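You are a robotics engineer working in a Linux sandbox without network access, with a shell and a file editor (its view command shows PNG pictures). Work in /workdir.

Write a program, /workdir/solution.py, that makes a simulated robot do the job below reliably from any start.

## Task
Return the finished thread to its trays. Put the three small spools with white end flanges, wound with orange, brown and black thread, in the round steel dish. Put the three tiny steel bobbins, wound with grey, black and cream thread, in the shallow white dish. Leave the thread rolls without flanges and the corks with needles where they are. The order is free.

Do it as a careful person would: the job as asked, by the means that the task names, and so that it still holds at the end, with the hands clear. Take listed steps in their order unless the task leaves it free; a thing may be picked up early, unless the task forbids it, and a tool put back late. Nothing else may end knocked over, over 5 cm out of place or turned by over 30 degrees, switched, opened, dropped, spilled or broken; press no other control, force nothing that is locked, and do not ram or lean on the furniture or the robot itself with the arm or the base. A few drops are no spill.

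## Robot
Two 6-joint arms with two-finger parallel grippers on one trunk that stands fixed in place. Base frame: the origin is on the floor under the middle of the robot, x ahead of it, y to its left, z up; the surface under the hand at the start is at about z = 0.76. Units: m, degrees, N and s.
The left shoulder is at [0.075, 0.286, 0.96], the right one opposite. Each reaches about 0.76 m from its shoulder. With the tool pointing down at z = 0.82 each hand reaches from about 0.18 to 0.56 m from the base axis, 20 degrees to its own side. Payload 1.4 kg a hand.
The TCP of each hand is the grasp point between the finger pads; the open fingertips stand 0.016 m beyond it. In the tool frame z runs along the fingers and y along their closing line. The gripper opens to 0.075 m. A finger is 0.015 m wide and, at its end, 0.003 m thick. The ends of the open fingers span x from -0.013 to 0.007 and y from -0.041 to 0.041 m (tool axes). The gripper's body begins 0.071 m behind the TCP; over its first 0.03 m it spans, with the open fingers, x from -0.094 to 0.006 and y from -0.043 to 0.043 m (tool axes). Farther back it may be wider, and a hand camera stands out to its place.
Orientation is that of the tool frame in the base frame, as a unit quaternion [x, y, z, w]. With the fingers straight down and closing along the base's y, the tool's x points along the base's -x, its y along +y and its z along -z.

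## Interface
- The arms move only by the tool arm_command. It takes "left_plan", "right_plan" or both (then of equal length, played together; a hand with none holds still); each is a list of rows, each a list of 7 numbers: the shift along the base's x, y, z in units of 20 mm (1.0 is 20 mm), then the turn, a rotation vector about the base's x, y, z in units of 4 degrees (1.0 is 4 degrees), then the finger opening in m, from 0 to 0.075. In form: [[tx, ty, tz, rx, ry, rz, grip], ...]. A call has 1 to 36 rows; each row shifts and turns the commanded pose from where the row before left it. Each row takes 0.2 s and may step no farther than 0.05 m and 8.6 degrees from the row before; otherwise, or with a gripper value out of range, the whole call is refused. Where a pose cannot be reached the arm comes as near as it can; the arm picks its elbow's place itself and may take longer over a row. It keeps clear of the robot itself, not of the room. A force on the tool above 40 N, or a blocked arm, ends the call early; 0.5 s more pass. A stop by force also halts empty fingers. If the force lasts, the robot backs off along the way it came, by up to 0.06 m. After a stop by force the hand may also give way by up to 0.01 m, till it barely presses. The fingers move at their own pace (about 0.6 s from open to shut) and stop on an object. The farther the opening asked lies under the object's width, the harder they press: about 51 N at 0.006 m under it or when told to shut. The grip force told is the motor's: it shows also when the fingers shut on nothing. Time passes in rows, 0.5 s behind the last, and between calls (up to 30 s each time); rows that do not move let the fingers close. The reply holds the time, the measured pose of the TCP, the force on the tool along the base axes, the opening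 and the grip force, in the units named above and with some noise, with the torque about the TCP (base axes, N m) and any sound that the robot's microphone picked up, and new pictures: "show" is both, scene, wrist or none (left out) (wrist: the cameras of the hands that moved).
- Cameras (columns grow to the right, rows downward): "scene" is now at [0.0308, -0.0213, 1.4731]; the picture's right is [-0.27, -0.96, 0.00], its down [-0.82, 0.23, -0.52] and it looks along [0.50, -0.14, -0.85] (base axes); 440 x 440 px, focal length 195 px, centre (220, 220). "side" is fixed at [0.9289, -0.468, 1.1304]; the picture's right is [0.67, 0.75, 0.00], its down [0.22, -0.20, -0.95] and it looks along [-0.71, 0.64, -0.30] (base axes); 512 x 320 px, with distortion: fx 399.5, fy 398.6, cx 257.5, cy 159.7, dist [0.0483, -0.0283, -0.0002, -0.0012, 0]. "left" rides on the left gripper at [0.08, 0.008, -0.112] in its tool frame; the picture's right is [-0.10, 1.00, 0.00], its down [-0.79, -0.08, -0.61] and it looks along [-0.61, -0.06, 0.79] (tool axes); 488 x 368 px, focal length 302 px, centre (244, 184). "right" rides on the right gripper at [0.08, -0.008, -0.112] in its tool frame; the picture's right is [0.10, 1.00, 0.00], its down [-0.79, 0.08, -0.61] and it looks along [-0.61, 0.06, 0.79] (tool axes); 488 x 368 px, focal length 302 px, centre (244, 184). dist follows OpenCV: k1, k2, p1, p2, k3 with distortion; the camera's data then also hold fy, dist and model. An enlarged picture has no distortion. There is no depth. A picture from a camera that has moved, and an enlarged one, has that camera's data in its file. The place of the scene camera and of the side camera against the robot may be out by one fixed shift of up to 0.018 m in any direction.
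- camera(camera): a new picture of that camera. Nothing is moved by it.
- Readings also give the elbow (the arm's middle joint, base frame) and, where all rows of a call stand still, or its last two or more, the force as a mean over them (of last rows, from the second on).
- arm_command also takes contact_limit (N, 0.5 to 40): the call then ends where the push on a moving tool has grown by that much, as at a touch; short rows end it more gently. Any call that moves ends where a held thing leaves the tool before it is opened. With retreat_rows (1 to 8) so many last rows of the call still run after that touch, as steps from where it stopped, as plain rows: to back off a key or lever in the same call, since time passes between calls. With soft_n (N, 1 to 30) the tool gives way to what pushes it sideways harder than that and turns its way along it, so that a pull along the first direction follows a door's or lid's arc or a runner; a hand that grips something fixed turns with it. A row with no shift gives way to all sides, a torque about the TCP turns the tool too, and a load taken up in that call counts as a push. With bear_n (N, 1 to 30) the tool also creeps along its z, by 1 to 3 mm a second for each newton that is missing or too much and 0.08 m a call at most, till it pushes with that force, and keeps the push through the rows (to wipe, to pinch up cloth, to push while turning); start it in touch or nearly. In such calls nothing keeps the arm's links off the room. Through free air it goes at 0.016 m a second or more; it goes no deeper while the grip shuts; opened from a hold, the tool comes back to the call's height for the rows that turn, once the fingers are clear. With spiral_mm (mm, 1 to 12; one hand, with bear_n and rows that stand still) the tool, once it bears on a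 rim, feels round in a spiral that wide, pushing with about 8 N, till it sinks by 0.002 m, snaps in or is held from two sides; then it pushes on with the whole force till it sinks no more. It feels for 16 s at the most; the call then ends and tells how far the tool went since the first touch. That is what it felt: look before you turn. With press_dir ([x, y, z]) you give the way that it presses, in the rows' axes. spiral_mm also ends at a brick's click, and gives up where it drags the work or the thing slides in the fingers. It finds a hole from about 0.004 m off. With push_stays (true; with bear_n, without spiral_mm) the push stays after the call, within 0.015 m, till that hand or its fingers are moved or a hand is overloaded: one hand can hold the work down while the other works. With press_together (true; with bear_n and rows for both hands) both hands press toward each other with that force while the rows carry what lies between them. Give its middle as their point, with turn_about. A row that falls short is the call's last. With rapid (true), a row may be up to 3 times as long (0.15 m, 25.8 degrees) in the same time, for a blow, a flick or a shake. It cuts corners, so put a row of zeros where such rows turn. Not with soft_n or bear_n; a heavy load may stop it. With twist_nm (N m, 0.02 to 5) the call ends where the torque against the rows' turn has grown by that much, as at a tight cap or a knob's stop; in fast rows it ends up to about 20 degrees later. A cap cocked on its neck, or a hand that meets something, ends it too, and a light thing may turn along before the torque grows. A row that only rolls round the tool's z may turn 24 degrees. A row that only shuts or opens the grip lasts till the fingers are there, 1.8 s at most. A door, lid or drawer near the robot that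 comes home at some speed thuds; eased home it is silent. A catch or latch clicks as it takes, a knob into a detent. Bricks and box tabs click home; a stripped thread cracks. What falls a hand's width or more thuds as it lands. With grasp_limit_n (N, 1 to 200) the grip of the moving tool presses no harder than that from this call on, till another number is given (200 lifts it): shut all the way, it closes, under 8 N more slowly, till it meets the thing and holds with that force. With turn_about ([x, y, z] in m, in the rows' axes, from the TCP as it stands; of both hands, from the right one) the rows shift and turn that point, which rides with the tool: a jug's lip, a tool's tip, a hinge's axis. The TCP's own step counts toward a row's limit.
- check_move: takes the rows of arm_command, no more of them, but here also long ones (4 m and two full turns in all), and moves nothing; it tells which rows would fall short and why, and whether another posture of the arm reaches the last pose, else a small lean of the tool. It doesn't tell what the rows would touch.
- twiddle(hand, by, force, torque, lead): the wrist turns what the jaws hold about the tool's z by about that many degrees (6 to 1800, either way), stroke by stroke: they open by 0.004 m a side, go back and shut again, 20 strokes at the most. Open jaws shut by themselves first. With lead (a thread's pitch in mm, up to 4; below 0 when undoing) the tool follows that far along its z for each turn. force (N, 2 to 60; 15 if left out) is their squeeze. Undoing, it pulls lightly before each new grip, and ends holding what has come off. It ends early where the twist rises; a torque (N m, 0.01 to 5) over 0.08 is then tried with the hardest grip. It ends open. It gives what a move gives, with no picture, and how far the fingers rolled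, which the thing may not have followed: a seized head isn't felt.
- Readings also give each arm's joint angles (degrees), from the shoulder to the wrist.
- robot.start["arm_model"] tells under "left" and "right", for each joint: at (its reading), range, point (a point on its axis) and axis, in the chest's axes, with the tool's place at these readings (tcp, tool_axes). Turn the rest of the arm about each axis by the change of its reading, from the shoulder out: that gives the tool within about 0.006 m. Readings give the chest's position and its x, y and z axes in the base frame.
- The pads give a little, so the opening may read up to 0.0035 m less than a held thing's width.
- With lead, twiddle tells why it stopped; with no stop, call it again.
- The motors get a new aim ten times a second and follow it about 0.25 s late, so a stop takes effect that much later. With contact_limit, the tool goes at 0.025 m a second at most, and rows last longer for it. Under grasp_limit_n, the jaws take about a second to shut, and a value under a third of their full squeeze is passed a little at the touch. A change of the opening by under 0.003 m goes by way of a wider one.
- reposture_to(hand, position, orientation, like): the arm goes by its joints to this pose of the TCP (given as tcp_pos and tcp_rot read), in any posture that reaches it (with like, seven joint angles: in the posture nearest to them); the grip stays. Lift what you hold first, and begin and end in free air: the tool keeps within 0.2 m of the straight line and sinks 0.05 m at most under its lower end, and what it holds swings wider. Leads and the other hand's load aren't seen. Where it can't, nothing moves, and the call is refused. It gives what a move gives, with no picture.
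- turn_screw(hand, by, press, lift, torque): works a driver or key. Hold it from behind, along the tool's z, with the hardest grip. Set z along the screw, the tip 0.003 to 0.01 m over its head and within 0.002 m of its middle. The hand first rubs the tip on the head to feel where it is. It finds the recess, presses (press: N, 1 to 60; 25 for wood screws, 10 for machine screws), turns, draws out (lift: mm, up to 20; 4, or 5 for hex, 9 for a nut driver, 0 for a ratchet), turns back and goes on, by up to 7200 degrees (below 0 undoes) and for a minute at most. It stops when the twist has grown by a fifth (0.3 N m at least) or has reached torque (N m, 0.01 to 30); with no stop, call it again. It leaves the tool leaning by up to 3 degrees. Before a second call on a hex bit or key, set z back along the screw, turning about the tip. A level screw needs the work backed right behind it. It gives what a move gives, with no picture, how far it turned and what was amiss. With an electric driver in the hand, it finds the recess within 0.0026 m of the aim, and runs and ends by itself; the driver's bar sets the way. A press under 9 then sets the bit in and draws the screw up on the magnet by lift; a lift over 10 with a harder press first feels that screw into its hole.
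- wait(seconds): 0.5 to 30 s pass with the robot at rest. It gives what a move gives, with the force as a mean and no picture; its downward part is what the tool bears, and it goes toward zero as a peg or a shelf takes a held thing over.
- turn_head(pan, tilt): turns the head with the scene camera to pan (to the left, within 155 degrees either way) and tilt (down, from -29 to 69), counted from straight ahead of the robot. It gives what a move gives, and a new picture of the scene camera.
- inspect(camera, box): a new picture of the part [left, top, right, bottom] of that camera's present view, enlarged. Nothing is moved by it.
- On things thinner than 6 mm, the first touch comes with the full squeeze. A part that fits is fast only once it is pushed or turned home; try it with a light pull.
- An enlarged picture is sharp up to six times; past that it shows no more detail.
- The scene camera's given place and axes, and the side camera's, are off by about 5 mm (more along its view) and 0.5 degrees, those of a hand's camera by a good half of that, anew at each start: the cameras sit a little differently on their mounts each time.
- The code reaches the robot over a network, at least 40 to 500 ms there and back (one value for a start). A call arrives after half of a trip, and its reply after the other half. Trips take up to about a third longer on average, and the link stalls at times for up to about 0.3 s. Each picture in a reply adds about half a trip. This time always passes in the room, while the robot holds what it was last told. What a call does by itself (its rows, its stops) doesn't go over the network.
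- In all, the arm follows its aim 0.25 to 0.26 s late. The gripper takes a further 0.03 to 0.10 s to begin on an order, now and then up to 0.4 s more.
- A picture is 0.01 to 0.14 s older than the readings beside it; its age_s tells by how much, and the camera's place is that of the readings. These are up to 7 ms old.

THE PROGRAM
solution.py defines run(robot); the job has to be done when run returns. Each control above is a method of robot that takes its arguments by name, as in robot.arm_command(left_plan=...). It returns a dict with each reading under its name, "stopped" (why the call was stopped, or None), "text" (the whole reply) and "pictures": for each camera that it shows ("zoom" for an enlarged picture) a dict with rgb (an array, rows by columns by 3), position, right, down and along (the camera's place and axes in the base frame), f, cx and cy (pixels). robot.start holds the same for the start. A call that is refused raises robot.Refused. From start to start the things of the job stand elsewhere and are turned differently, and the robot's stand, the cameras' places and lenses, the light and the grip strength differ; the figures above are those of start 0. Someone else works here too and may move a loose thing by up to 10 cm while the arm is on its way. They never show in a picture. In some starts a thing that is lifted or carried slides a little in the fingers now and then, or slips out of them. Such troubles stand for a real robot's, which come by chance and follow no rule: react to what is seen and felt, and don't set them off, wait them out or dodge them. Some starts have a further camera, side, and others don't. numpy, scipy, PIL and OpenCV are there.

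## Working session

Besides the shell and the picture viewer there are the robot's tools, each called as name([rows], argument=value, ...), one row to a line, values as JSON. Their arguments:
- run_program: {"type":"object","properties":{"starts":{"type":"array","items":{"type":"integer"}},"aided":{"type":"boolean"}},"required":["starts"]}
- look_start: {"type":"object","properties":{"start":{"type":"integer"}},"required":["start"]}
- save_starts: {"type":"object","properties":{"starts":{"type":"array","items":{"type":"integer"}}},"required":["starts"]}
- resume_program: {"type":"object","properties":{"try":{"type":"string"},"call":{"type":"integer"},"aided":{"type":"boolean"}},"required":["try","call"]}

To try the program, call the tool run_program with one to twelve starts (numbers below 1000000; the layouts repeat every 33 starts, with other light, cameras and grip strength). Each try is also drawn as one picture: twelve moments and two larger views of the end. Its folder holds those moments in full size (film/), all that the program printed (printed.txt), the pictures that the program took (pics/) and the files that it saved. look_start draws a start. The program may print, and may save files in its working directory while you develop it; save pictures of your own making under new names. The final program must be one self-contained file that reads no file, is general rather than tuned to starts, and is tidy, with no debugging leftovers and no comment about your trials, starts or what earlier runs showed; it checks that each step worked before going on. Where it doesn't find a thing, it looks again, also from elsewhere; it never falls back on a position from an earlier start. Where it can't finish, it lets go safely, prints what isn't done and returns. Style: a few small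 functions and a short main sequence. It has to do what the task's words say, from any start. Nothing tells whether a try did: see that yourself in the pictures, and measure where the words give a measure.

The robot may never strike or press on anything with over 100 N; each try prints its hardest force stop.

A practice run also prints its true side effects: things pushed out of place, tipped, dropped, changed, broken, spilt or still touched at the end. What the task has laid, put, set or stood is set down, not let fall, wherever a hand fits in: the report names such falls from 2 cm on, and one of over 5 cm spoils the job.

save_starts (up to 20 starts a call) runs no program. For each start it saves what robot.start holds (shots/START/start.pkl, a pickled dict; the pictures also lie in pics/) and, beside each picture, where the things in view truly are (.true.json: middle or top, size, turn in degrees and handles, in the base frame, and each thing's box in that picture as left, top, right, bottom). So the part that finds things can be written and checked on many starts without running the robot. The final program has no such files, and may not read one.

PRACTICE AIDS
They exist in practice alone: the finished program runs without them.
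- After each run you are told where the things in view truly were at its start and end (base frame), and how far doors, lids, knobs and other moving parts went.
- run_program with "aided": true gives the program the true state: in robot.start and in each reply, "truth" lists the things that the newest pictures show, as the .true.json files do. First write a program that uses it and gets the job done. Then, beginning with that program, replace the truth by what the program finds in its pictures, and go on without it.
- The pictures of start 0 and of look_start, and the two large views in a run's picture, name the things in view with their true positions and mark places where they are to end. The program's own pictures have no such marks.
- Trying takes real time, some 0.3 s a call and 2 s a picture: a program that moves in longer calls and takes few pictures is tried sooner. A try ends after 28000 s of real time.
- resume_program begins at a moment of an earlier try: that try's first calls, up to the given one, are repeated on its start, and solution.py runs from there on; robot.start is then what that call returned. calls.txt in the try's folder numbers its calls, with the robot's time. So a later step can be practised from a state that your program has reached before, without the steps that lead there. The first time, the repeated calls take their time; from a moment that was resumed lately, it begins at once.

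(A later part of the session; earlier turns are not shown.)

```bash
cd /workdir && wc -l core.py harness.py && sed -n 1,420p core.py
```

```text
 1005 core.py
   56 harness.py
 1061 total
"""Put the flanged spools in the steel dish and the bobbins in the white dish.

Each round the head looks at the table from two sides, which gives a height map and the things on it.
One reel is then carried over; the hand finds its true place by matching its camera against that map.
"""
from contextlib import suppress
from dataclasses import dataclass, replace
from functools import cached_property

import cv2
import numpy as np
from scipy import ndimage
from scipy.optimize import least_squares
from scipy.spatial.transform import Rotation

TABLE = 0.76
UP = np.array([0.0, 0.0, 1.0])
DOWN = np.diag([-1.0, 1.0, -1.0])
COUNT = 3
ROUNDS = 22
TRIES = 5
DETOUR = 10
LIKELY, CERTAIN = 6.7, 9.5
LANDMARKS = 30
OUTLOOKS = ((40, 58), (-40, 58), (55, 66), (-55, 66))
PIXEL = 0.0008
VOXEL = 0.002
MAP_CORNER = np.array([0.75, 0.38])
MAP_SHAPE = (740, 950)
WRIST = np.array([-0.044, 0, -0.1664])
WIGGLE = np.array([(-0.0017, 0.0022, -0.0065), (0, 1, 0.3)])
FULL, NEAR, FAR = (0, 360), (-90, 90), (70, 290)

# A finger in tool axes, y counted from its pad: its edge as the hand's camera sees it,
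# and its cross sections as (z, x of its back, thickness).
FINGER_EDGE = np.array([(6, 15.5, -31.4), (6, 7.6, -12.9), (6, 2.3, 15.1),
                        (4.9, 0.4, 16), (-7.5, 0.4, 16), (-36.1, 0.4, -24.3)]) / 1000
FINGER_SECTIONS = np.array([(-62, -94, 22), (-47, -94, 22), (-32, -48, 16), (-13, -28, 8), (16, -7.5, 3)]) / 1000


class Trouble(Exception):
    """A step did not work."""


# ---------------------------------------------------------------- geometry

def frame(rotation=np.eye(3), position=(0, 0, 0)):
    pose = np.eye(4)
    pose[:3, :3], pose[:3, 3] = rotation, position
    return pose


def twist(values):
    """The frame for a rotation vector followed by a shift."""
    return frame(Rotation.from_rotvec(values[:3]).as_matrix(), values[3:])


def norm(vector):
    return np.linalg.norm(vector, axis=-1)


def dot(a, b):
    return np.sum(a * b, axis=-1)


def unit(vector):
    return vector / (norm(vector)[..., None] + 1e-12)


def segments(line):
    """The points of a line as pairs of segment ends."""
    return np.repeat(line, 2, axis=0)[1:-1]


def best_of(score, spread, tries=300, rounds=8):
    """The values, within about spread of zero, that score best. score takes many rows of values at once."""
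    rng = np.random.default_rng(0)
    elite = np.zeros((1, len(spread)))
    for step in np.geomspace(1, 0.04, rounds):
        values = np.r_[elite, rng.choice(elite, tries) + step * rng.normal(0, spread, (tries, len(spread)))]
        scores = score(values)
        elite = values[np.argsort(-scores)[:tries // 25]]
    return elite[0], scores.max()


def attitude(pose):
    """The tool's axes for a pose (x, y, z, yaw, lean, pitch); with all angles zero the fingers point down."""
    return Rotation.from_euler("ZXY", pose[..., 3:]).as_matrix() @ DOWN


def carried(pose, points):
    """Where points given in tool axes are at a pose."""
    return pose[..., None, :3] + points @ np.swapaxes(attitude(pose), -1, -2)


def raised(pose, height):
    return pose + np.multiply.outer(height, np.eye(6)[2])


def backed(pose, distance):
    """The pose drawn upward along the finger pads."""
    upward = -attitude(pose * [1, 1, 1, 1, 1, 0])[..., 2]
    return pose + distance * upward @ np.eye(3, 6)


# ---------------------------------------------------------------- the things

@dataclass(frozen=True)
class Kind:
    """A round thing. rings are its edges as (radius, place along the axis, arc in sight), and a hand's picture is shrunk
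    by its scales to find them. A reel has the radius of its thread, a dish the (radius, height) of its floor.
    faint is the least score of a match in the head's pictures, likeness the least in a hand's."""
    name: str
    radius: float
    length: float
    rings: tuple = ()
    scales: tuple = (1, 2, 4)
    thread: float = 0.0
    floor: tuple = ()
    faint: float = 0.25
    likeness: float = 0.26

    @cached_property
    def strokes(self):
        lines = []
        for radius, place, arc in self.rings:
            turn = np.radians(np.linspace(*arc, 3 + int(np.ptp(arc) * radius ** 0.5 * 0.9)))
            lines.append(np.c_[radius * np.cos(turn), radius * np.sin(turn), np.full(len(turn), place)])
        for y in (-self.thread, self.thread) if self.thread else ():
            lines.append(np.linspace([0, y, -0.4 * self.length], [0, y, 0.3 * self.length], 2 + int(self.length / 0.004)))
        return np.concatenate([segments(line) for line in lines])


SPOOL = Kind("spool", 0.017, 0.0495, scales=(2, 3), thread=0.0158, faint=7.2, rings=(
    (0.0163, 0.0247, FULL), (0.0035, 0.0247, FULL), (0.0166, 0.0195, NEAR), (0.015, -0.020, NEAR), (0.0167, -0.0241, NEAR)))
BOBBIN = Kind("bobbin", 0.0104, 0.011, scales=(1,), thread=0.009, faint=5.3, rings=(
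    (0.0103, 0.0053, FULL), (0.0027, 0.0053, FULL), (0.0104, -0.005, NEAR)))
STEEL_DISH = Kind("steel dish", 0.075, 0.042, floor=(0.062, 0.014), rings=((0.0752, 0.020, FULL),))
WHITE_DISH = Kind("white dish", 0.055, 0.024, floor=(0.030, 0.0085), likeness=0.36, rings=(
    (0.0545, 0.0115, FULL), (0.0305, -0.005, FAR)))
BARE_TABLE = Kind("table", 0.04, 0, floor=(0.04, 0))
HOME = {SPOOL: STEEL_DISH, BOBBIN: WHITE_DISH}


@dataclass(eq=False)
class Thing:
    kind: Kind
    centre: np.ndarray
    axis: np.ndarray
    score: float = 0.0

    def outline(self, eye):
        """Segments along the edges that show from eye."""
        sight = eye - self.centre
        axis = self.axis * np.copysign(1, dot(self.axis, sight))[..., None]
        aside = unit(np.cross(axis, sight))
        return self.centre[..., None, :] + self.kind.strokes @ np.stack([np.cross(aside, axis), aside, axis], axis=-2)

    def extent(self, direction):
        """How far the thing reaches from its centre in a direction."""
        along = np.abs(dot(self.axis, direction)).clip(0, 1)
        return along * self.kind.length / 2 + np.sqrt(1 - along ** 2) * self.kind.radius

    def covers(self, points, margin):
        along = (points - self.centre) @ self.axis
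        across = norm(points - self.centre - along[..., None] * self.axis)
        return (np.abs(along) < self.kind.length / 2 + margin) & (across < self.kind.radius + margin)

    def surface(self, step):
        """Points all over a reel, or over the inside of a dish."""
        radius, half = self.kind.radius, self.kind.length / 2
        profile = [(0, -half), (radius, -half), (radius, half), (0, half)]
        if self.kind.floor:
            floor = np.array(self.kind.floor) - [0, half]
            profile = [floor, (radius - 0.002, half), (radius, half)]
        rings = []
        for r, z in subdivided(np.array(profile), step):
            turn = np.linspace(0, 2 * np.pi, int(2 * np.pi * r / step) + 1, endpoint=False)
            rings.append(np.c_[np.full(len(turn), z), r * np.cos(turn), r * np.sin(turn)])
        return self.centre + np.concatenate(rings) @ [self.axis, *np.linalg.svd([self.axis])[2][1:]]


def subdivided(line, step):
    parts = [np.linspace(a, b, int(norm(b - a) / step) + 1, endpoint=False) for a, b in zip(line, line[1:])]
    return np.concatenate(parts + [line[-1:]])


# ---------------------------------------------------------------- pictures

def blur(image, sigma):
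    return cv2.GaussianBlur(image, (0, 0), sigma)


def sample(image, pixels):
    grid = np.float32(pixels - 0.5).reshape(-1, pixels.shape[-2], 2)
    return cv2.remap(image, grid, None, cv2.INTER_CUBIC).reshape(pixels.shape[:-1] + image.shape[2:])


def detail(rgb):
    grey = np.log(rgb.mean(axis=2, dtype=np.float32) + 20)
    return blur(grey, 0.8) - blur(grey, 3)


def contrast(rgb):
    return np.sqrt(blur(detail(rgb) ** 2, 3) + 0.015 ** 2)


def texture(rgb):
    """Fine detail at even contrast, whatever the exposure."""
    return detail(rgb) / contrast(rgb)


@dataclass
class View:
    rgb: np.ndarray
    pose: np.ndarray
    f: float
    centre: np.ndarray
    clear: np.ndarray = None

    @staticmethod
    def of(picture):
        axes = np.column_stack([picture["right"], picture["down"], picture["along"]])
        return View(picture["rgb"], frame(axes, picture["position"]), picture["f"], np.array([picture["cx"], picture["cy"]]))

    @property
    def eye(self):
        return self.pose[:3, 3]

    @cached_property
    def edges(self):
        """Sharp edges by their doubled angle, so that it does not matter which side is the lighter."""
        image = blur(np.log(np.float32(self.rgb) + 40), 0.6)
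        gx, gy = cv2.Scharr(image, -1, 1, 0) / 32, cv2.Scharr(image, -1, 0, 1) / 32
        power = (gx ** 2 + gy ** 2).mean(axis=2)
        field = np.dstack([(gy ** 2 - gx ** 2).mean(axis=2), (-2 * gx * gy).mean(axis=2)])
        field /= (power + blur(power, 2) + 0.015 ** 2)[..., None] / 2
        return field - blur(field, 5)

    def moved(self, change):
        return replace(self, pose=change @ self.pose)

    def shrunk(self, factor):
        rgb, clear = (cv2.resize(image, None, fx=1 / factor, fy=1 / factor, interpolation=cv2.INTER_AREA)
                      for image in (self.rgb, self.clear))
        return View(rgb, self.pose, self.f / factor, self.centre / factor, clear)

    def project(self, points):
        local = (points - self.eye) @ self.pose[:3, :3]
        return local[..., :2] / np.maximum(local[..., 2:], 0.005) * self.f + self.centre

    def at_height(self, pixels, z):
        rays = (pixels - self.centre) / self.f @ self.pose[:3, :2].T + self.pose[:3, 2]
        return self.eye + rays * ((z - self.eye[2]) / rays[..., 2])[..., None]

    def uncovered(self, bodies, margin):
        """Which pixels are more than margin away from the silhouettes of these sets of points."""
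        mask = np.ones(self.rgb.shape[:2], np.float32)
        for points in bodies:
            cv2.fillConvexPoly(mask, cv2.convexHull(np.int32(self.project(points))), 0)
        return cv2.erode(mask, np.ones((2 * margin + 1,) * 2))

    def drawn(self, strokes):
        """Where segments lie in the picture, and their doubled directions weighted by length."""
        ends = self.project(strokes)
        first, last = ends[..., 0::2, :], ends[..., 1::2, :]
        dx, dy = np.moveaxis(last - first, -1, 0)
        length = np.sqrt(dx * dx + dy * dy) + 1e-9
        weight = 1 / (length * length.sum(axis=-1, keepdims=True))
        return (first + last) / 2, np.stack([(dx * dx - dy * dy) * weight, 2 * dx * dy * weight], axis=-1)

    def evidence(self, strokes):
        """The edges under the segments, and the segments' directions weighted by how much of them is in clear sight."""
        pixels, directions = self.drawn(strokes)
        if self.clear is not None:
            directions *= sample(self.clear, pixels)[..., None]
            directions /= np.sqrt(norm(directions).sum(axis=-1) + 0.001)[..., None, None]
        return sample(self.edges, pixels), directions

    def agreement(self, strokes):
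        return np.multiply(*self.evidence(strokes)).sum(axis=(-1, -2))

    def support(self, thing):
        """How well a thing's outline agrees in the direction where it agrees least."""
        edges, directions = self.evidence(thing.outline(self.eye))
        weights = np.c_[directions, -directions].clip(0)
        return np.min(dot(edges, unit(directions)) @ weights / (weights.sum(axis=0) + 0.001))


def top_view(tiles):
    """Join pictures taken from one place into one that looks straight down on the table."""
    eye = tiles[0].eye
    top = View(None, frame([[0, -1, 0], [-1, 0, 0], [0, 0, -1]], eye),
               (eye[2] - TABLE) / PIXEL, (MAP_CORNER - eye[:2])[::-1] / PIXEL)
    corners = np.float32([[200, 200], [700, 200], [700, 600], [200, 600]])
    total = np.zeros(MAP_SHAPE + (4,), np.float32)
    for tile in tiles:
        seen = np.float32(tile.project(top.at_height(corners, TABLE)))
        warp = cv2.getPerspectiveTransform(seen - 0.5, corners - 0.5)
        fade = np.sqrt(np.outer(*map(np.hanning, tile.rgb.shape[:2])))[..., None]
        total += cv2.warpPerspective(np.float32(np.dstack([tile.rgb * fade, fade])), warp, MAP_SHAPE[::-1], flags=cv2.INTER_CUBIC)
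    top.rgb = np.uint8(np.clip(total[..., :3] / np.maximum(total[..., 3:], 0.001), 0, 255))
    return top


def height_map(tops):
    """Height over the table for each pixel of the first view, and how well the views agree there."""
    first, second = (texture(top.rgb) for top in tops)
    levels = np.arange(-0.010, 0.090, 0.002)
    baseline = (tops[0].eye - tops[1].eye)[1::-1] / PIXEL
    heights, best, total = np.zeros((3,) + MAP_SHAPE, np.float32)
    for level in levels:
        shift = baseline * level / (tops[0].eye[2] - TABLE - level)
        other = cv2.warpAffine(second, np.c_[np.eye(2), shift], MAP_SHAPE[::-1], flags=cv2.INTER_LANCZOS4)
        match = blur(first * other, 2.5) / (blur(first ** 2 + other ** 2, 2.5) / 2 + 0.1)
        match = (2 * match + blur(match, 8)) / 3
        heights[match > best] = level
        best, total = np.maximum(best, match), total + match
    return cv2.medianBlur(heights, 5), np.minimum(best, best - total / len(levels) + 0.2)


# ---------------------------------------------------------------- finding things

def resting(kind, xy):
    """The ways in which a thing can rest on the table at xy."""
    turns = np.radians(np.arange(0, 180, 7.5)) if kind.thread else []
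    lying = [Thing(kind, np.r_[xy, TABLE + kind.radius], np.array([np.cos(t), np.sin(t), 0])) for t in turns]
    return lying + [Thing(kind, np.r_[xy, TABLE + kind.length / 2], UP)]


def stencil(thing, view, pad):
    pixels, directions = view.drawn(thing.outline(view.eye))
    cols, rows = np.rint(pixels - view.project(thing.centre) + pad).astype(int).T
    image = np.zeros((2 * pad + 1, 2 * pad + 1, 2), np.float32)
    np.add.at(image, (rows, cols), directions)
    image = blur(image, 1)
    return image / np.linalg.norm(image)


def candidates(kind, top, count, allowed=np.ones(MAP_SHAPE), block=190):
    """The places in a top view that look most like the outline of this kind."""
    pad = int((kind.radius + kind.length / 2) / PIXEL) + 12
    edges = np.pad(top.edges, ((pad, pad), (pad, pad), (0, 0)))
    found = []
    for row in range(0, MAP_SHAPE[0], block):
        for col in range(0, MAP_SHAPE[1], block):
            window = edges[row:row + block + 2 * pad, col:col + block + 2 * pad]
            poses = resting(kind, top.at_height(np.array([col, row]) + block / 2, TABLE)[:2])
            scores = np.array([cv2.matchTemplate(window, stencil(pose, top, pad), cv2.TM_CCORR) for pose in poses])
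            best = scores.max(axis=0) * allowed[row:row + block, col:col + block]
            for r, c in np.argwhere((best == ndimage.maximum_filter(best, 11)) & (best > 0)):
                pose = poses[scores[:, r, c].argmax()]
                centre = top.at_height(np.array([col + c, row + r]) + 0.5, pose.centre[2])
                found.append(replace(pose, centre=centre, score=best[r, c]))
    return sorted(found, key=lambda thing: -thing.score)[:count]


def fitted(thing, views, shift, depth, turn, tries, pivot=None):
    """The thing shifted and turned, by about these amounts, till its outline lies best on the edges in the views."""
    axes = np.array([[1, 0, 0], [0, 1, 0], unit(views[0].eye - thing.centre)]) * [[shift], [shift], [depth]]
    lever = np.zeros(3) if pivot is None else thing.centre - pivot

    def varied(x):
        spin = turn * x[..., 3:]
        return replace(thing, centre=thing.centre + x[..., :3] @ axes + np.cross(spin, lever), axis=unit(thing.axis + np.cross(spin, thing.axis)))

    def score(x):
        return np.mean([view.agreement(varied(x).outline(view.eye)) for view in views], axis=0) - 0.01 * norm(x) ** 2

    best, value = best_of(score, np.ones(6), tries, 8 + tries // 400)
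    return replace(varied(best), score=value)


def find_dish(kind, tops, depth=0.0002):
    dish = max((fitted(guess, tops, 0.002, depth, 0, 500) for guess in candidates(kind, tops[0], 4)), key=lambda thing: thing.score)
    if dish.score < kind.faint:
        raise Trouble(f"the {kind.name} is not in sight")
    return dish


def align_pair(tops, pans):
    """Corrections for both head poses, from the error of the mount that makes matching rays meet."""
    sift = cv2.SIFT_create(3000)
    images = [np.uint8(np.clip(128 + 50 * texture(top.rgb), 0, 255)) for top in tops]
    (keys_a, looks_a), (keys_b, looks_b) = (sift.detectAndCompute(image, None) for image in images)
    good = [m for m, other in cv2.BFMatcher().knnMatch(looks_a, looks_b, 2) if m.distance < 0.7 * other.distance]
    if len(good) < 20:
        raise Trouble("the head's two views do not match")
    pixels = np.array([(keys_a[m.queryIdx].pt, keys_b[m.trainIdx].pt) for m in good]) + 0.5
    pixels = pixels[norm(pixels[:, 0] - pixels[:, 1]) < 80]
    heads = [twist([0, 0, np.radians(pan), *top.eye]) for top, pan in zip(tops, pans)]

    def corrections(mount):
        return [head @ twist([*mount[:2], 0, *mount[2:], 0]) @ np.linalg.inv(head) for head in heads]

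    def misses(mount):
        a, b = (tops[i].moved(change).at_height(pixels[:, i], TABLE) for i, change in enumerate(corrections(mount)))
        gap = (a - b) / PIXEL
        return np.r_[gap[:, 0], np.median(gap[:, 1]), mount / 0.05]

    mount = np.zeros(4)
    for loss in ("soft_l1", "cauchy"):
        mount = least_squares(misses, mount, loss=loss, f_scale=0.5, x_scale=0.01).x
    return corrections(mount)


def level_pair(tops):
    """Corrections that give the white dish its known size and stand it on the table."""
    centres = [find_dish(WHITE_DISH, [top], depth=0.02).centre for top in tops]
    z = np.mean(centres, axis=0)[2]
    sideways = [top.at_height(top.project(centre), z)[1] for top, centre in zip(tops, centres)]
    return [frame(position=[0, np.mean(sideways) - y, TABLE + WHITE_DISH.length / 2 - z]) for y in sideways]


class Head:
    def __init__(self, robot):
        self.robot, self.corrections, self.earliest = robot, {}, {}

    def tiles(self, pan, tilt):
        """Enlarged pictures that cover the table in front of the robot."""
```

```bash
cd /workdir && cat t56.py && cat harness.py && cat ed.py && cat tr.sh
```

```text
"""Several hypotheses per look, with candidate scores."""
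from t55 import *
def dense(sc,w,shrink,r):
    g=sc.points[::shrink,::shrink];px=np.float32(w.project(g));us=(sample(w.clear,px)>.9)
    seen=texture(sample(blur(w.rgb,.4*shrink),px));known=texture(blur(sc.tops[0].rgb,.4*shrink)[::shrink,::shrink])
    wt=us*(sc.trust[::shrink,::shrink]>.45)/np.maximum(norm(g-w.eye),.12)**r
    return (wt*seen*known).sum()/np.sqrt((wt*seen**2).sum()*(wt*known**2).sum()+1e-9)
def job(run):
    f=f'v/r56_{run}.pkl'
    if os.path.exists(f): return pickle.load(open(f,'rb'))
    last=None;o=[]
    for n,k,h,t in aims(run):
        if h.load: continue
        if k is not last: sc,last=light_scene(k),k;o.append([])
        used=view_of(h);h.offset,h.skew=np.zeros(3),Rotation.identity();zero=view_of(h);r={}
        for pn,v in(('zero',zero),('used',used)):
            if pn=='zero' and o[-1]: continue
            with suppress(Trouble):
                s1=sc.sightings(v,sc.flat,2,10,35)
                for rad in(.22,.3,9,0):
                    with suppress(Trouble):
                        w=resect(v,*near(v,s1,rad),8,10)[0] if rad else v
                        w=resect(v,*sc.sightings(w,sc.points,2,10,20 if rad else 8),6,10)[0]
                        w,c2=resect(v,*sc.sightings(w,sc.points,1,11,12),3,4)
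                        w,c3=resect(v,*sc.sightings(w,sc.points,1,9,4),2,4)
                        P,Q=sc.sightings(w,sc.points,1,11,12);e=norm(w.at_height(Q,P[:,2])-P)
                        T=w.pose@np.linalg.inv(h.mount);s=fitted(t,[w.shrunk(x) for x in t.kind.scales],.003,.0005,0,400)
                        r[pn,rad]=dict(off=(T-h.tool)[:3,3]*1e3,skew=Rotation.from_matrix(T[:3,:3]@h.tool[:3,:3].T).as_rotvec(degrees=True),c=c2[0],tot=c2[1],b=(e<.0016).sum(),bt=len(e),d1=dense(sc,w,1,3),d2=dense(sc,w,2,3),d0=dense(sc,w,2,0),fit=s.score,dev=(s.centre-t.centre)*1e3)
        o[-1].append((run,n,h.side,t.kind.name,r))
    pickle.dump(o,open(f,'wb'));return o
if __name__=='__main__':
    with Pool(2) as p: R=sum(p.map(job,sys.argv[1:],1),[])
    if len(sys.argv)<4:
      for ap in R:
        for l in ap:
          if np.ptp([r['off'] for r in l[4].values()],axis=0).max()>8:
            print(l[0][4:],l[1:4])
            for m,r in sorted(l[4].items(),key=lambda a:-a[1]['d2']): print('   ',m,r['off'].round().astype(int),r['skew'].round().astype(int),'%(c)d/%(tot)d b%(b)d d1 %(d1).2f d2 %(d2).2f fit %(fit).2f'%r,'%.0f'%norm(r['dev']))


# ================================================================ DEV HARNESS
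import pickle as _pk, time as _time, traceback as _tb
np.set_printoptions(precision=1, suppress=True, linewidth=200)
_run = run
_STATE = dict(n=0, t=0, out=None)
def _say(*a):
    print('[%d %.0fs]' % (_STATE['n'], _STATE['t']), *a, file=_STATE['out'], flush=True)
def _p(pose): return np.r_[pose[:2] * 1e3, (pose[2] - TABLE) * 1e3, np.degrees(pose[3:])]
class _Rec:
    def __init__(s, robot):
        s.r, s.start, s.Refused, s.f = robot, robot.start, robot.Refused, open('log.pkl', 'wb')
        s.dump('start', {}, robot.start)
    def dump(s, name, kw, r):
        if isinstance(r, dict):
            r = dict(r); r['pictures'] = {k: {a: b for a, b in v.items() if a != 'rgb'} for k, v in r.get('pictures', {}).items()}
            _STATE['t'] = r.get('time_s', _STATE['t'])
        _pk.dump((name, kw, r), s.f); s.f.flush()
    def __getattr__(s, name):
        def call(**kw):
            _STATE['n'] += 1
            try: r = getattr(s.r, name)(**kw)
            except s.r.Refused as e:
                s.dump(name, kw, str(e)); _say('REFUSED', e); raise
            s.dump(name, kw, r)
            if r.get('stopped') or 'sound' in r['text'] or 'short' in r['text']: _say('NOTE', r.get('stopped'), [l for l in r['text'].split('\n') if 'sound' in l or 'short' in l])
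            return r
        return call
def _wrap(owner, name, after):
    f = owner[name] if isinstance(owner, dict) else getattr(owner, name)
    def g(*a, **k):
        r = f(*a, **k); after(r, *a, **k); return r
    owner.__setitem__(name, g) if isinstance(owner, dict) else setattr(owner, name, g)
def _th(t): return '%s%s%s %.2f' % (t.kind.name[:2], _p(np.r_[t.centre]), 'U' if abs(t.axis[2]) > .9 else '%d/%d' % (np.degrees(np.arctan2(t.axis[1], t.axis[0])) % 180, np.degrees(np.arcsin(t.axis[2]))), t.score)
_wrap(Head, 'survey', lambda r, *a: _say('SCENE', a[1:3], ' | '.join(_th(t) for t in [*r.dishes.values(), *r.reels])))
_wrap(globals(), 'choose_grasp', lambda r, *a: _say('GRASP', r[0].side, _p(r[1].pose), 'open %.0f cost %.1f' % (r[1].opening * 1e3, r[1].cost)))
_wrap(globals(), 'plan_release', lambda r, h, *a: h.load and _say('RELEASE', r.thing.kind.name, _p(r.pose), 'cost %.1f' % r.cost))
_wrap(Hand, 'locate', lambda r, h, *a: _say('  look', [int(c) for c in a[0].__dict__.pop('counts', [])], 'off', h.offset * 1e3, 'skew', h.skew.as_rotvec(degrees=True), 'at', _p(h.pose)))
_wrap(Hand, 'shift', lambda r, h, g, *a, **k: _say('  shift z%.0f' % ((g[2] - TABLE) * 1e3), (_p(h.pose) - _p(g))[:3], 'F', h.reading[h.side + '_force']))
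_wrap(Hand, 'grip', lambda r, h, o: _say('  grip %.1f -> %.1f' % (o * 1e3, h.width * 1e3), _p(h.pose)))
_wrap(globals(), 'fitted', lambda r, t, v, *a, **k: v[0].clear is not None and _say('  fit', t.kind.name, (r.centre - t.centre) * 1e3, '%.2f %.2f' % (r.score, v[0].support(r))))
_wrap(Trouble, '__init__', lambda r, s, *a: 'know this' in a[0] or _say('TROUBLE', *a))
def _plain(t): return t and (t.kind.name, t.centre, t.axis, t.score)
def _keep(*a): _pk.dump(a, _STATE['keep']); _STATE['keep'].flush()
_wrap(Head, 'survey', lambda r, *a: _keep('scene', _STATE['n'], [(cv2.imencode('.png', t.rgb)[1], t.pose, t.f, t.centre) for t in r.tops], [_plain(t) for t in [*r.dishes.values(), *r.reels]]))
_aim = Hand.aim_at
def _aim_at(h, scene, thing, *a, **k):
    _keep('aim', _STATE['n'] + 1, h.side, h.mount, h.offset, h.skew.as_rotvec(), _plain(h.load), _plain(thing))
    return _aim(h, scene, thing, *a, **k)
Hand.aim_at = _aim_at
def run(robot):
    _STATE['keep'] = open('keep.pkl', 'wb')
    _STATE['out'] = open('dev.txt', 'w')
    try: _run(_Rec(robot))
    except Exception: print(_tb.format_exc())
def edit(*pairs,f='core.py'):
    s=open(f).read()
    for a,b in zip(pairs[::2],pairs[1::2]):
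        assert s.count(a)==1,(s.count(a),a)
        s=s.replace(a,b)
    open(f,'w').write(s)
def between(a,b,new,f='core.py'):
    s=open(f).read();assert s.count(a)==1,(s.count(a),a);i=s.index(a);j=s.index(b,i+1) if b else len(s)
    open(f,'w').write(s[:i]+new+s[j:])
for r in "$@"; do echo == $r; grep -v "shift z13[0-9] \[0. 0. 0" runs/$r/dev.txt | grep -v SCENE | grep -B${B:-3} TROUBLE | cut -c1-${W:-200}; done
```

```bash
cd /workdir && sed -n 420,1005p core.py | head -330
```

```text
        """Enlarged pictures that cover the table in front of the robot."""
        whole = View.of(self.robot.turn_head(pan=pan, tilt=tilt)["pictures"]["scene"])
        size, side = len(whole.rgb), int(whole.f * 0.48)
        spots = whole.project(np.mgrid[0.2:0.73:20j, -0.33:0.35:25j, TABLE:TABLE:1j].reshape(3, -1).T).clip(0, size)
        cells, counts = np.unique((spots - spots.min(axis=0)) // (0.88 * side), axis=0, return_counts=True)
        corners = (spots.min(axis=0) + (0.88 * cells[counts > 3] - 0.06) * side).clip(0, size - side).astype(int).tolist()
        replies = [self.robot.inspect(camera="scene", box=[x, y, x + side, y + side]) for x, y in corners]
        return [View.of(reply["pictures"]["zoom"]) for reply in replies]

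    def survey(self, pan, tilt, delivered):
        sides = self.tiles(pan, tilt), self.tiles(-pan, tilt)

        def tops(changes):
            return [top_view([tile.moved(change) for tile in tiles]) for tiles, change in zip(sides, changes)]

        if (pan, tilt) not in self.corrections:
            aligned = align_pair(tops([frame(), frame()]), (pan, -pan))
            self.corrections[pan, tilt] = np.matmul(level_pair(tops(aligned)), aligned)
        views = tops(self.corrections[pan, tilt])
        return Scene(views, self.earliest.setdefault((pan, tilt), views[0]), delivered)


class Scene:
    """What the head sees: the table's relief, the dish for each kind of reel, and the reels."""

    def __init__(self, tops, earliest, delivered):
        self.tops, self.delivered = tops, delivered
        heights, self.trust = height_map(tops)
        self.heights = heights.clip(0) * (self.trust > 0.45)
        pixels = np.dstack(np.indices(MAP_SHAPE)[::-1]) + 0.5
        self.points, self.flat = (np.float32(tops[0].at_height(pixels, TABLE + height)) for height in (self.heights, 0.015))
        self.changed = blur((texture(tops[0].rgb) - texture(earliest.rgb)) ** 2, 6) > 0.7
        self.dishes = {kind: find_dish(dish, tops) for kind, dish in HOME.items()}
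        self.matches, self.reels = {}, []
        bumps = cv2.morphologyEx(self.heights, cv2.MORPH_TOPHAT, np.ones((45, 45)))
        self.find_reels(SPOOL, blur(self.heights, 6) > 0.014)
        self.find_reels(BOBBIN, (blur(bumps, 3) > 0.005) & (blur(self.heights, 3) < 0.028))

    def find_reels(self, kind, right_height):
        """Add the matches for this kind. Less proof is asked in its dish and where the picture has changed."""
        top = self.tops[0]
        in_dish = top.uncovered([self.dishes[kind].surface(0.01)], 0) == 0
        odds = np.where(self.changed | in_dish, 1.5, right_height) * top.uncovered([reel.surface(0.005) for reel in self.reels], 4)
        guesses = [self.grounded(guess) for guess in candidates(kind, top, 24, odds)]
        fits = [fitted(guess, self.tops, 0.0015, 0.002, 0.1, 200) for guess in guesses]
        self.debug = getattr(self, "debug", []) + list(zip(guesses, fits))
        for guess, reel in zip(guesses, fits):
            end_in_sight = min(abs(reel.axis @ unit(top.eye - reel.centre)), 0.5)
            reel.score = guess.score * (0.5 + np.mean([view.support(reel) for view in self.tops])) * (0.8 + 0.4 * end_in_sight)
        found = self.matches[kind] = []
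        for reel in sorted(fits, key=lambda reel: -reel.score):
            if not any(other.covers(reel.centre, 0.004) for other in found):
                found.append(self.grounded(reel))
        brought = list(filter(self.at_home, found))[:min(self.delivered[kind], COUNT - 1)]
        self.reels += [reel for reel in found if reel.score > LIKELY or reel in brought]

    def grounded(self, reel):
        """The reel shifted along the line of sight till it rests on the table or in the dish that it is seen in."""
        top, floor = self.tops[0], TABLE
        if abs(reel.axis[2]) < 0.25 or abs(reel.axis[2]) > 0.95:
            reel = replace(reel, axis=unit(reel.axis * [1, 1, 0]) if abs(reel.axis[2]) < 0.25 else UP)
        floor += sum(dish.kind.floor[1] for dish in self.dishes.values() if dish.covers(reel.centre, 0))
        return replace(reel, centre=top.at_height(top.project(reel.centre), floor + reel.extent(UP)))

    def at_home(self, reel):
        dish = self.dishes[reel.kind]
        return norm((reel.centre - dish.centre)[:2]) < dish.kind.radius - 0.01

    def count(self, kind):
        return sum(reel.score > LIKELY and self.at_home(reel) for reel in self.matches[kind])

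    def strays(self, kind):
        return [reel for reel in self.matches[kind] if reel.score > kind.faint and not self.at_home(reel)]

    def shortfall(self):
        """What is not done yet, in words."""
        outside = {kind: sum(reel.score > CERTAIN for reel in self.strays(kind)) for kind in HOME}
        return "; ".join(f"{self.count(kind)} of {COUNT} {kind.name}s seen in the {dish.name}, {outside[kind]} outside it"
                         for kind, dish in HOME.items() if self.count(kind) < COUNT or outside[kind])

    def room(self, without=None):
        """The free room between the known things and the rest of the relief, rid of its specks.
        Strong detail that fits no single height, like a bunch of needles, counts as solid."""
        surfaces = {thing: thing.surface(VOXEL / 2) for thing in (*self.dishes.values(), *self.reels, without) if thing}
        tangled = contrast(self.tops[0].rgb) * (0.8 - self.trust) > 0.022
        heights = np.maximum(self.heights, 0.029 * tangled) * self.tops[0].uncovered(surfaces.values(), 4)
        heights = ndimage.percentile_filter(heights[::2, ::2], 33, 7)
        patches = ndimage.label(heights > 0.003)[0]
        solid = (patches > 0) & (np.bincount(patches.ravel())[patches] > 50)
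        clutter = self.tops[0].at_height(2 * np.argwhere(solid)[:, ::-1] + 0.5, TABLE + heights[solid])
        surfaces.pop(without, None)
        return Room(np.concatenate([clutter, *surfaces.values()]))

    @cached_property
    def landmarks(self):
        grey = np.log(self.tops[0].rgb.mean(axis=2, dtype=np.float32) + 40)
        corners = cv2.goodFeaturesToTrack(blur(grey, 1), 1500, 0.002, 9, mask=np.uint8(self.trust > 0.55), blockSize=9)
        return corners[:, 0].astype(int)

    def sightings(self, view, ground, shrink, half, reach):
        """Landmarks of the map and the pixels where the view shows them, sought within reach of where they should be."""
        pixels = np.float32(view.project(ground[::shrink, ::shrink]))
        usable = sample(view.clear, pixels) > 0.9
        seen = texture(sample(blur(view.rgb, 0.4 * shrink), pixels)) * usable
        known = texture(blur(self.tops[0].rgb, 0.4 * shrink)[::shrink, ::shrink])
        points, spots = [], []
        for col, row in self.landmarks // shrink:
            if usable[row, col]:
                patch, window = (cv2.getRectSubPix(image, (2 * size + 1,) * 2, (float(col), float(row)))
                                 for image, size in ((known, half), (seen, half + reach)))
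                scores = cv2.matchTemplate(window, patch, cv2.TM_CCORR) / np.sum(patch ** 2)
                _, best, _, at = cv2.minMaxLoc(scores)
                if best > 0.35:
                    points.append(self.points[row * shrink, col * shrink])
                    spots.append(np.add(at, (col, row)) - reach + 0.5)
        if len(points) < 12:
            raise Trouble("the hand's camera does not know this place")
        return np.float64(points), np.float64(sample(pixels, np.array(spots)))

    def located(self, view):
        """A hand's view at its true place, and how many landmarks bear that out."""
        rough, first = resected(view, *self.sightings(view, self.flat, 2, 10, 35), 8)
        fair, count = resected(view, *self.sightings(rough, self.points, 1, 11, 12), 3)
        fine, last = resected(view, *self.sightings(fair, self.points, 1, 9, 4), 2)
        self.counts = first, count, last
        return fine, count


def resected(view, points, pixels, tolerance):
    """The view placed so that as many of the points as possible fall on their pixels."""
    local = (points - view.eye) @ view.pose[:3, :3]
    ok, turn, shift, kept = cv2.solvePnPRansac(local, (pixels - view.centre) / view.f, np.eye(3), None, iterationsCount=3000,
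                                               reprojectionError=tolerance / view.f, confidence=0.9999, flags=cv2.SOLVEPNP_AP3P)
    if not ok or len(kept) < 10:
        raise Trouble("the hand's camera does not know this place")

    def placed(x):
        return replace(view, pose=view.pose @ twist(x))

    def misses(x, kept):
        doubt = np.tile(x / np.repeat([0.1, 0.02], 3), 2 + tolerance ** 2 // 2)
        return np.r_[(placed(x).project(points[kept]) - pixels[kept]).ravel(), doubt]

    x = least_squares(misses, np.zeros(6), args=(kept.ravel(),), x_scale=0.01).x
    x = least_squares(misses, x, args=(slice(None),), loss="cauchy", f_scale=tolerance / 3, x_scale=0.01).x
    return placed(x), np.sum(norm(placed(x).project(points) - pixels) < tolerance)


# ---------------------------------------------------------------- planning

def gripper_parts(opening, step=0.005):
    """Points over the two fingers, the body and the camera, in tool axes."""
    z = np.arange(0.016, -0.062, -step)
    back, thickness = (np.interp(z, FINGER_SECTIONS[:, 0], FINGER_SECTIONS[:, i]) for i in (1, 2))
    finger = np.concatenate([subdivided(np.array([(0.006, 0, h), (0.006, t, h), (b, t, h), (b, 0, h)]), step + t / 2)
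                             for h, b, t in zip(z, back, thickness)]) + [0, opening / 2, 0]
    body = np.mgrid[-0.1:0.012:9j, -0.048:0.048:7j, -0.11:-0.066:2j].reshape(3, -1).T
    camera = np.mgrid[0.072:0.108:3j, -0.022:0.022:3j, -0.14:-0.107:2j].reshape(3, -1).T
    return finger, finger * [1, -1, 1], body, camera


SHUT = np.concatenate(gripper_parts(0))
SPREAD = np.concatenate(gripper_parts(1)) - SHUT


def gripper(opening):
    return SHUT + np.multiply.outer(opening, SPREAD)


class Room:
    """How far each place over the table is from the nearest obstacle; below zero inside one."""

    def __init__(self, points):
        self.shape = np.r_[np.array(MAP_SHAPE) * PIXEL / VOXEL, 60].astype(int)
        self.relief = np.zeros(self.shape[:2], np.float32)
        np.maximum.at(self.relief, self.cells(points)[:2], points[:, 2] - TABLE)
        layers = []
        for z in (np.arange(self.shape[2]) + 0.5) * VOXEL:
            beside = (cv2.distanceTransform(np.uint8(self.relief < z), cv2.DIST_L2, 5) - 0.5) * VOXEL
            layer = np.float32(np.where(self.relief < z, beside, z - self.relief))
            layers.append(np.minimum(layer, layers[-1] + 1.5 * VOXEL) if layers else layer)
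        self.distances = np.dstack(layers)

    def cells(self, points):
        index = (points - [*MAP_CORNER, TABLE]) / [-VOXEL, -VOXEL, VOXEL]
        return tuple(np.moveaxis(index.astype(int).clip(0, self.shape - 1), -1, 0))

    def clearance(self, points):
        return self.distances[self.cells(points)].min(axis=-1)

    def bare_spot(self):
        """A free part of the table that both hands reach."""
        spots = np.mgrid[0.3:0.5:21j, -0.08:0.08:17j, TABLE:TABLE:1j].reshape(3, -1).T
        merit = self.clearance(spots[:, None]).clip(0, 0.055) - 0.05 * norm(spots - spots.mean(axis=0))
        return Thing(BARE_TABLE, spots[merit.argmax()], UP)

    def leeway(self, pose, opening):
        """The gripper's clearance at a pose and on the last of its way there."""
        return np.min([self.clearance(carried(backed(pose, d), gripper(opening))) for d in (0, 0.025)], axis=0)


def beyond(value, limit, scale):
    return (np.maximum(value - limit, 0) / scale) ** 2


def tight(clearance):
    return beyond(0.009, clearance, 0.004)


@dataclass
class Plan:
    thing: Thing
    pose: np.ndarray
    opening: float
    cost: float


def plan_grasp(hand, room, reel, yaw):
    """The best way to take the reel with the hand turned to about this yaw."""
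    height = reel.extent(UP)
    bite = np.clip(height - 0.006, 0.003, 0.011)
    lowest = reel.centre[2] - 0.3 * height - 0.7 * bite
    sizes = np.array([2 * reel.kind.radius, reel.kind.length])

    def plan(x):
        pose = np.r_[reel.centre, yaw, 0, 0] + x[..., :3] @ np.eye(3, 6, 3)
        tool = attitude(pose)
        pose[..., :3] -= tool @ [-0.002, 0, 0.016 - bite]
        width = 2 * reel.extent(tool[..., 1])
        opening = np.minimum(width + 0.014 + x[..., 3].clip(-0.008), 0.075)
        lift = (lowest - carried(pose, gripper(opening))[..., 2].min(axis=-1)).clip(0)
        pose = raised(pose, lift)
        facing = np.abs(tool[..., 1] @ reel.axis)
        askew = np.minimum(facing ** 2, 1 - facing ** 2) / 0.2 ** 2
        cost = (1.5 * tight(room.leeway(pose, opening) - 0.002) + 0.7 * tight((opening - width) / 2) + (opening - width) / 0.05
                + hand.strain(raised(backed(pose, 0.03), 0.04)) + askew + (lift / (0.4 * height)) ** 2 + (x[..., 1] / 0.4) ** 2 + (x[..., 2] / 0.6) ** 2 + 3 * width / sizes.min() - 3)
        return Plan(reel, pose, opening, cost)

    return plan(best_of(lambda x: -plan(x).cost, [0.4, 0.25, 0.35, 0.004])[0])


def plan_release(hand, scene, room, load, site):
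    """The best way to set the load, given in tool axes, down on the floor of a site."""
    radius, floor = site.kind.floor[0], site.centre[2] - site.kind.length / 2 + site.kind.floor[1]
    opening = min(2 * load.extent(np.eye(3)[1]) + 0.008, 0.075)
    hull = load.surface(0.4 * load.kind.radius)
    others = [(reel.centre - site.centre)[:2] for reel in scene.reels if site.covers(reel.centre, 0)]

    def plan(x):
        pose = np.r_[site.centre, 0, 0, 0] + x * [1, 1, 0, 1, 1, 1]
        tool = attitude(pose)
        pose[..., :3] -= tool @ load.centre
        lowest = [carried(pose, points)[..., 2].min(axis=-1) - floor for points in (hull, gripper(opening))]
        lift = np.abs(x[..., 2]) + 0.004 - np.minimum(*lowest)
        pose = raised(pose, lift)
        slope = np.abs((tool @ load.axis)[..., 2])
        cost = (0.5 * tight(room.leeway(pose, opening)) + tight(room.clearance(carried(pose, hull)) + 0.003)
                + hand.strain(raised(pose, 0.06)) + ((lowest[0] + lift) / 0.007) ** 2
                + np.minimum(slope ** 2, 1 - slope ** 2) * load.kind.length / 0.005 + 2 * norm(x[..., 4:]) ** 2
                + beyond(norm(x[..., :2]), radius - load.kind.radius, 0.002) + 6 * (0.6 - norm(x[..., :2]) / radius).clip(0))
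        if len(others) == 1:
            cost += norm(x[..., :2] - others[0]) / 0.01 - 2.5 * load.kind.radius / 0.01
        return Plan(site, pose, opening, cost + DETOUR * (site.kind == BARE_TABLE))

    return plan(best_of(lambda x: -plan(x).cost, [radius / 2.5, radius / 2.5, 0.004, 1.2, 0.35, 0.3], 1000, 12)[0])


def in_hand(reel, pose):
    tool = attitude(pose)
    return replace(reel, centre=(reel.centre - pose[:3]) @ tool * [1, 0, 1], axis=reel.axis @ tool)


def choose_release(hand, scene, room, load, origin=None):
    """Into the load's dish; onto a bare spot if it has to be wiped off, or if only the other hand gets to the dish."""
    spot = room.bare_spot()
    direct = plan_release(hand, scene, room, load, spot if hand.sticky else scene.dishes[load.kind])
    if direct.cost < DETOUR or origin is not None and spot.covers(origin, 0.03):
        return direct
    return min(direct, plan_release(hand, scene, room, load, spot), key=lambda plan: plan.cost)


def choose_grasp(hands, scene, room, reel, history):
    """The hand and grasp that make taking the reel and putting it down the easiest; a new grasp before a tried one."""
    options = []
    heading = np.arctan2(reel.axis[1], reel.axis[0] + 1e-9) % (np.pi / 2)
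    for hand in hands:
        for yaw in heading + np.arange(-2, 2) * np.pi / 2:
            grasp = plan_grasp(hand, room, reel, yaw)
            grasp.cost += 3 * sum(norm((old.pose - grasp.pose)[:4] * [1, 1, 1, 0.03]) < 0.015 for old in history)
            options.append((hand, grasp))
    options = sorted(options, key=lambda option: option[1].cost)[:5]
    costs = [grasp.cost + choose_release(hand, scene, room, in_hand(reel, grasp.pose), reel.centre).cost for hand, grasp in options]
    return options[np.argmin(costs)]


def choose_reel(scene, history):
    """The next reel to fetch, if any: the least tried one, spools first and from near to far.
    A match needs the more proof, the fuller its set is by the deliveries and by what is seen in the dish."""
    def tries(reel):
        return sum(reel.covers(plan.thing.centre, 0) for plan in history)

    def proof(reel):
        return reel.score - 0.5 * tries(reel)

    reels = []
    for kind in HOME:
        for rank, reel in enumerate(sorted(scene.strays(kind), key=proof, reverse=True)):
            doubts = sum(rank + count >= COUNT for count in (scene.delivered[kind], scene.count(kind)))
            if proof(reel) > (0, LIKELY, CERTAIN)[doubts] and tries(reel) < (TRIES if reel.score > LIKELY else 1):
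                reels.append(reel)
    return min(reels, key=lambda reel: (reel.score < LIKELY, tries(reel), reel.kind != SPOOL, reel.centre[0]), default=None)


# ---------------------------------------------------------------- moving

class Hand:
    """An arm and its gripper. Poses are true ones: the readings, corrected by what the hand's camera saw."""

    def __init__(self, robot, side):
        self.robot, self.side, self.reading = robot, side, robot.start
        self.shoulder = np.r_[robot.start["arm_model"][side]["point"][0][:2], 0] + robot.start["chest position"]
        self.offset, self.skew, self.landmarks = np.zeros(3), Rotation.identity(), 0
        self.opening, self.load, self.sticky = self.width, None, False
        self.mount = self.find_mount(View.of(robot.start["pictures"][side]))

    @property
    def width(self):
        return min(self.reading[f"{self.side}_gripper_width"], 0.075)

    @property
```

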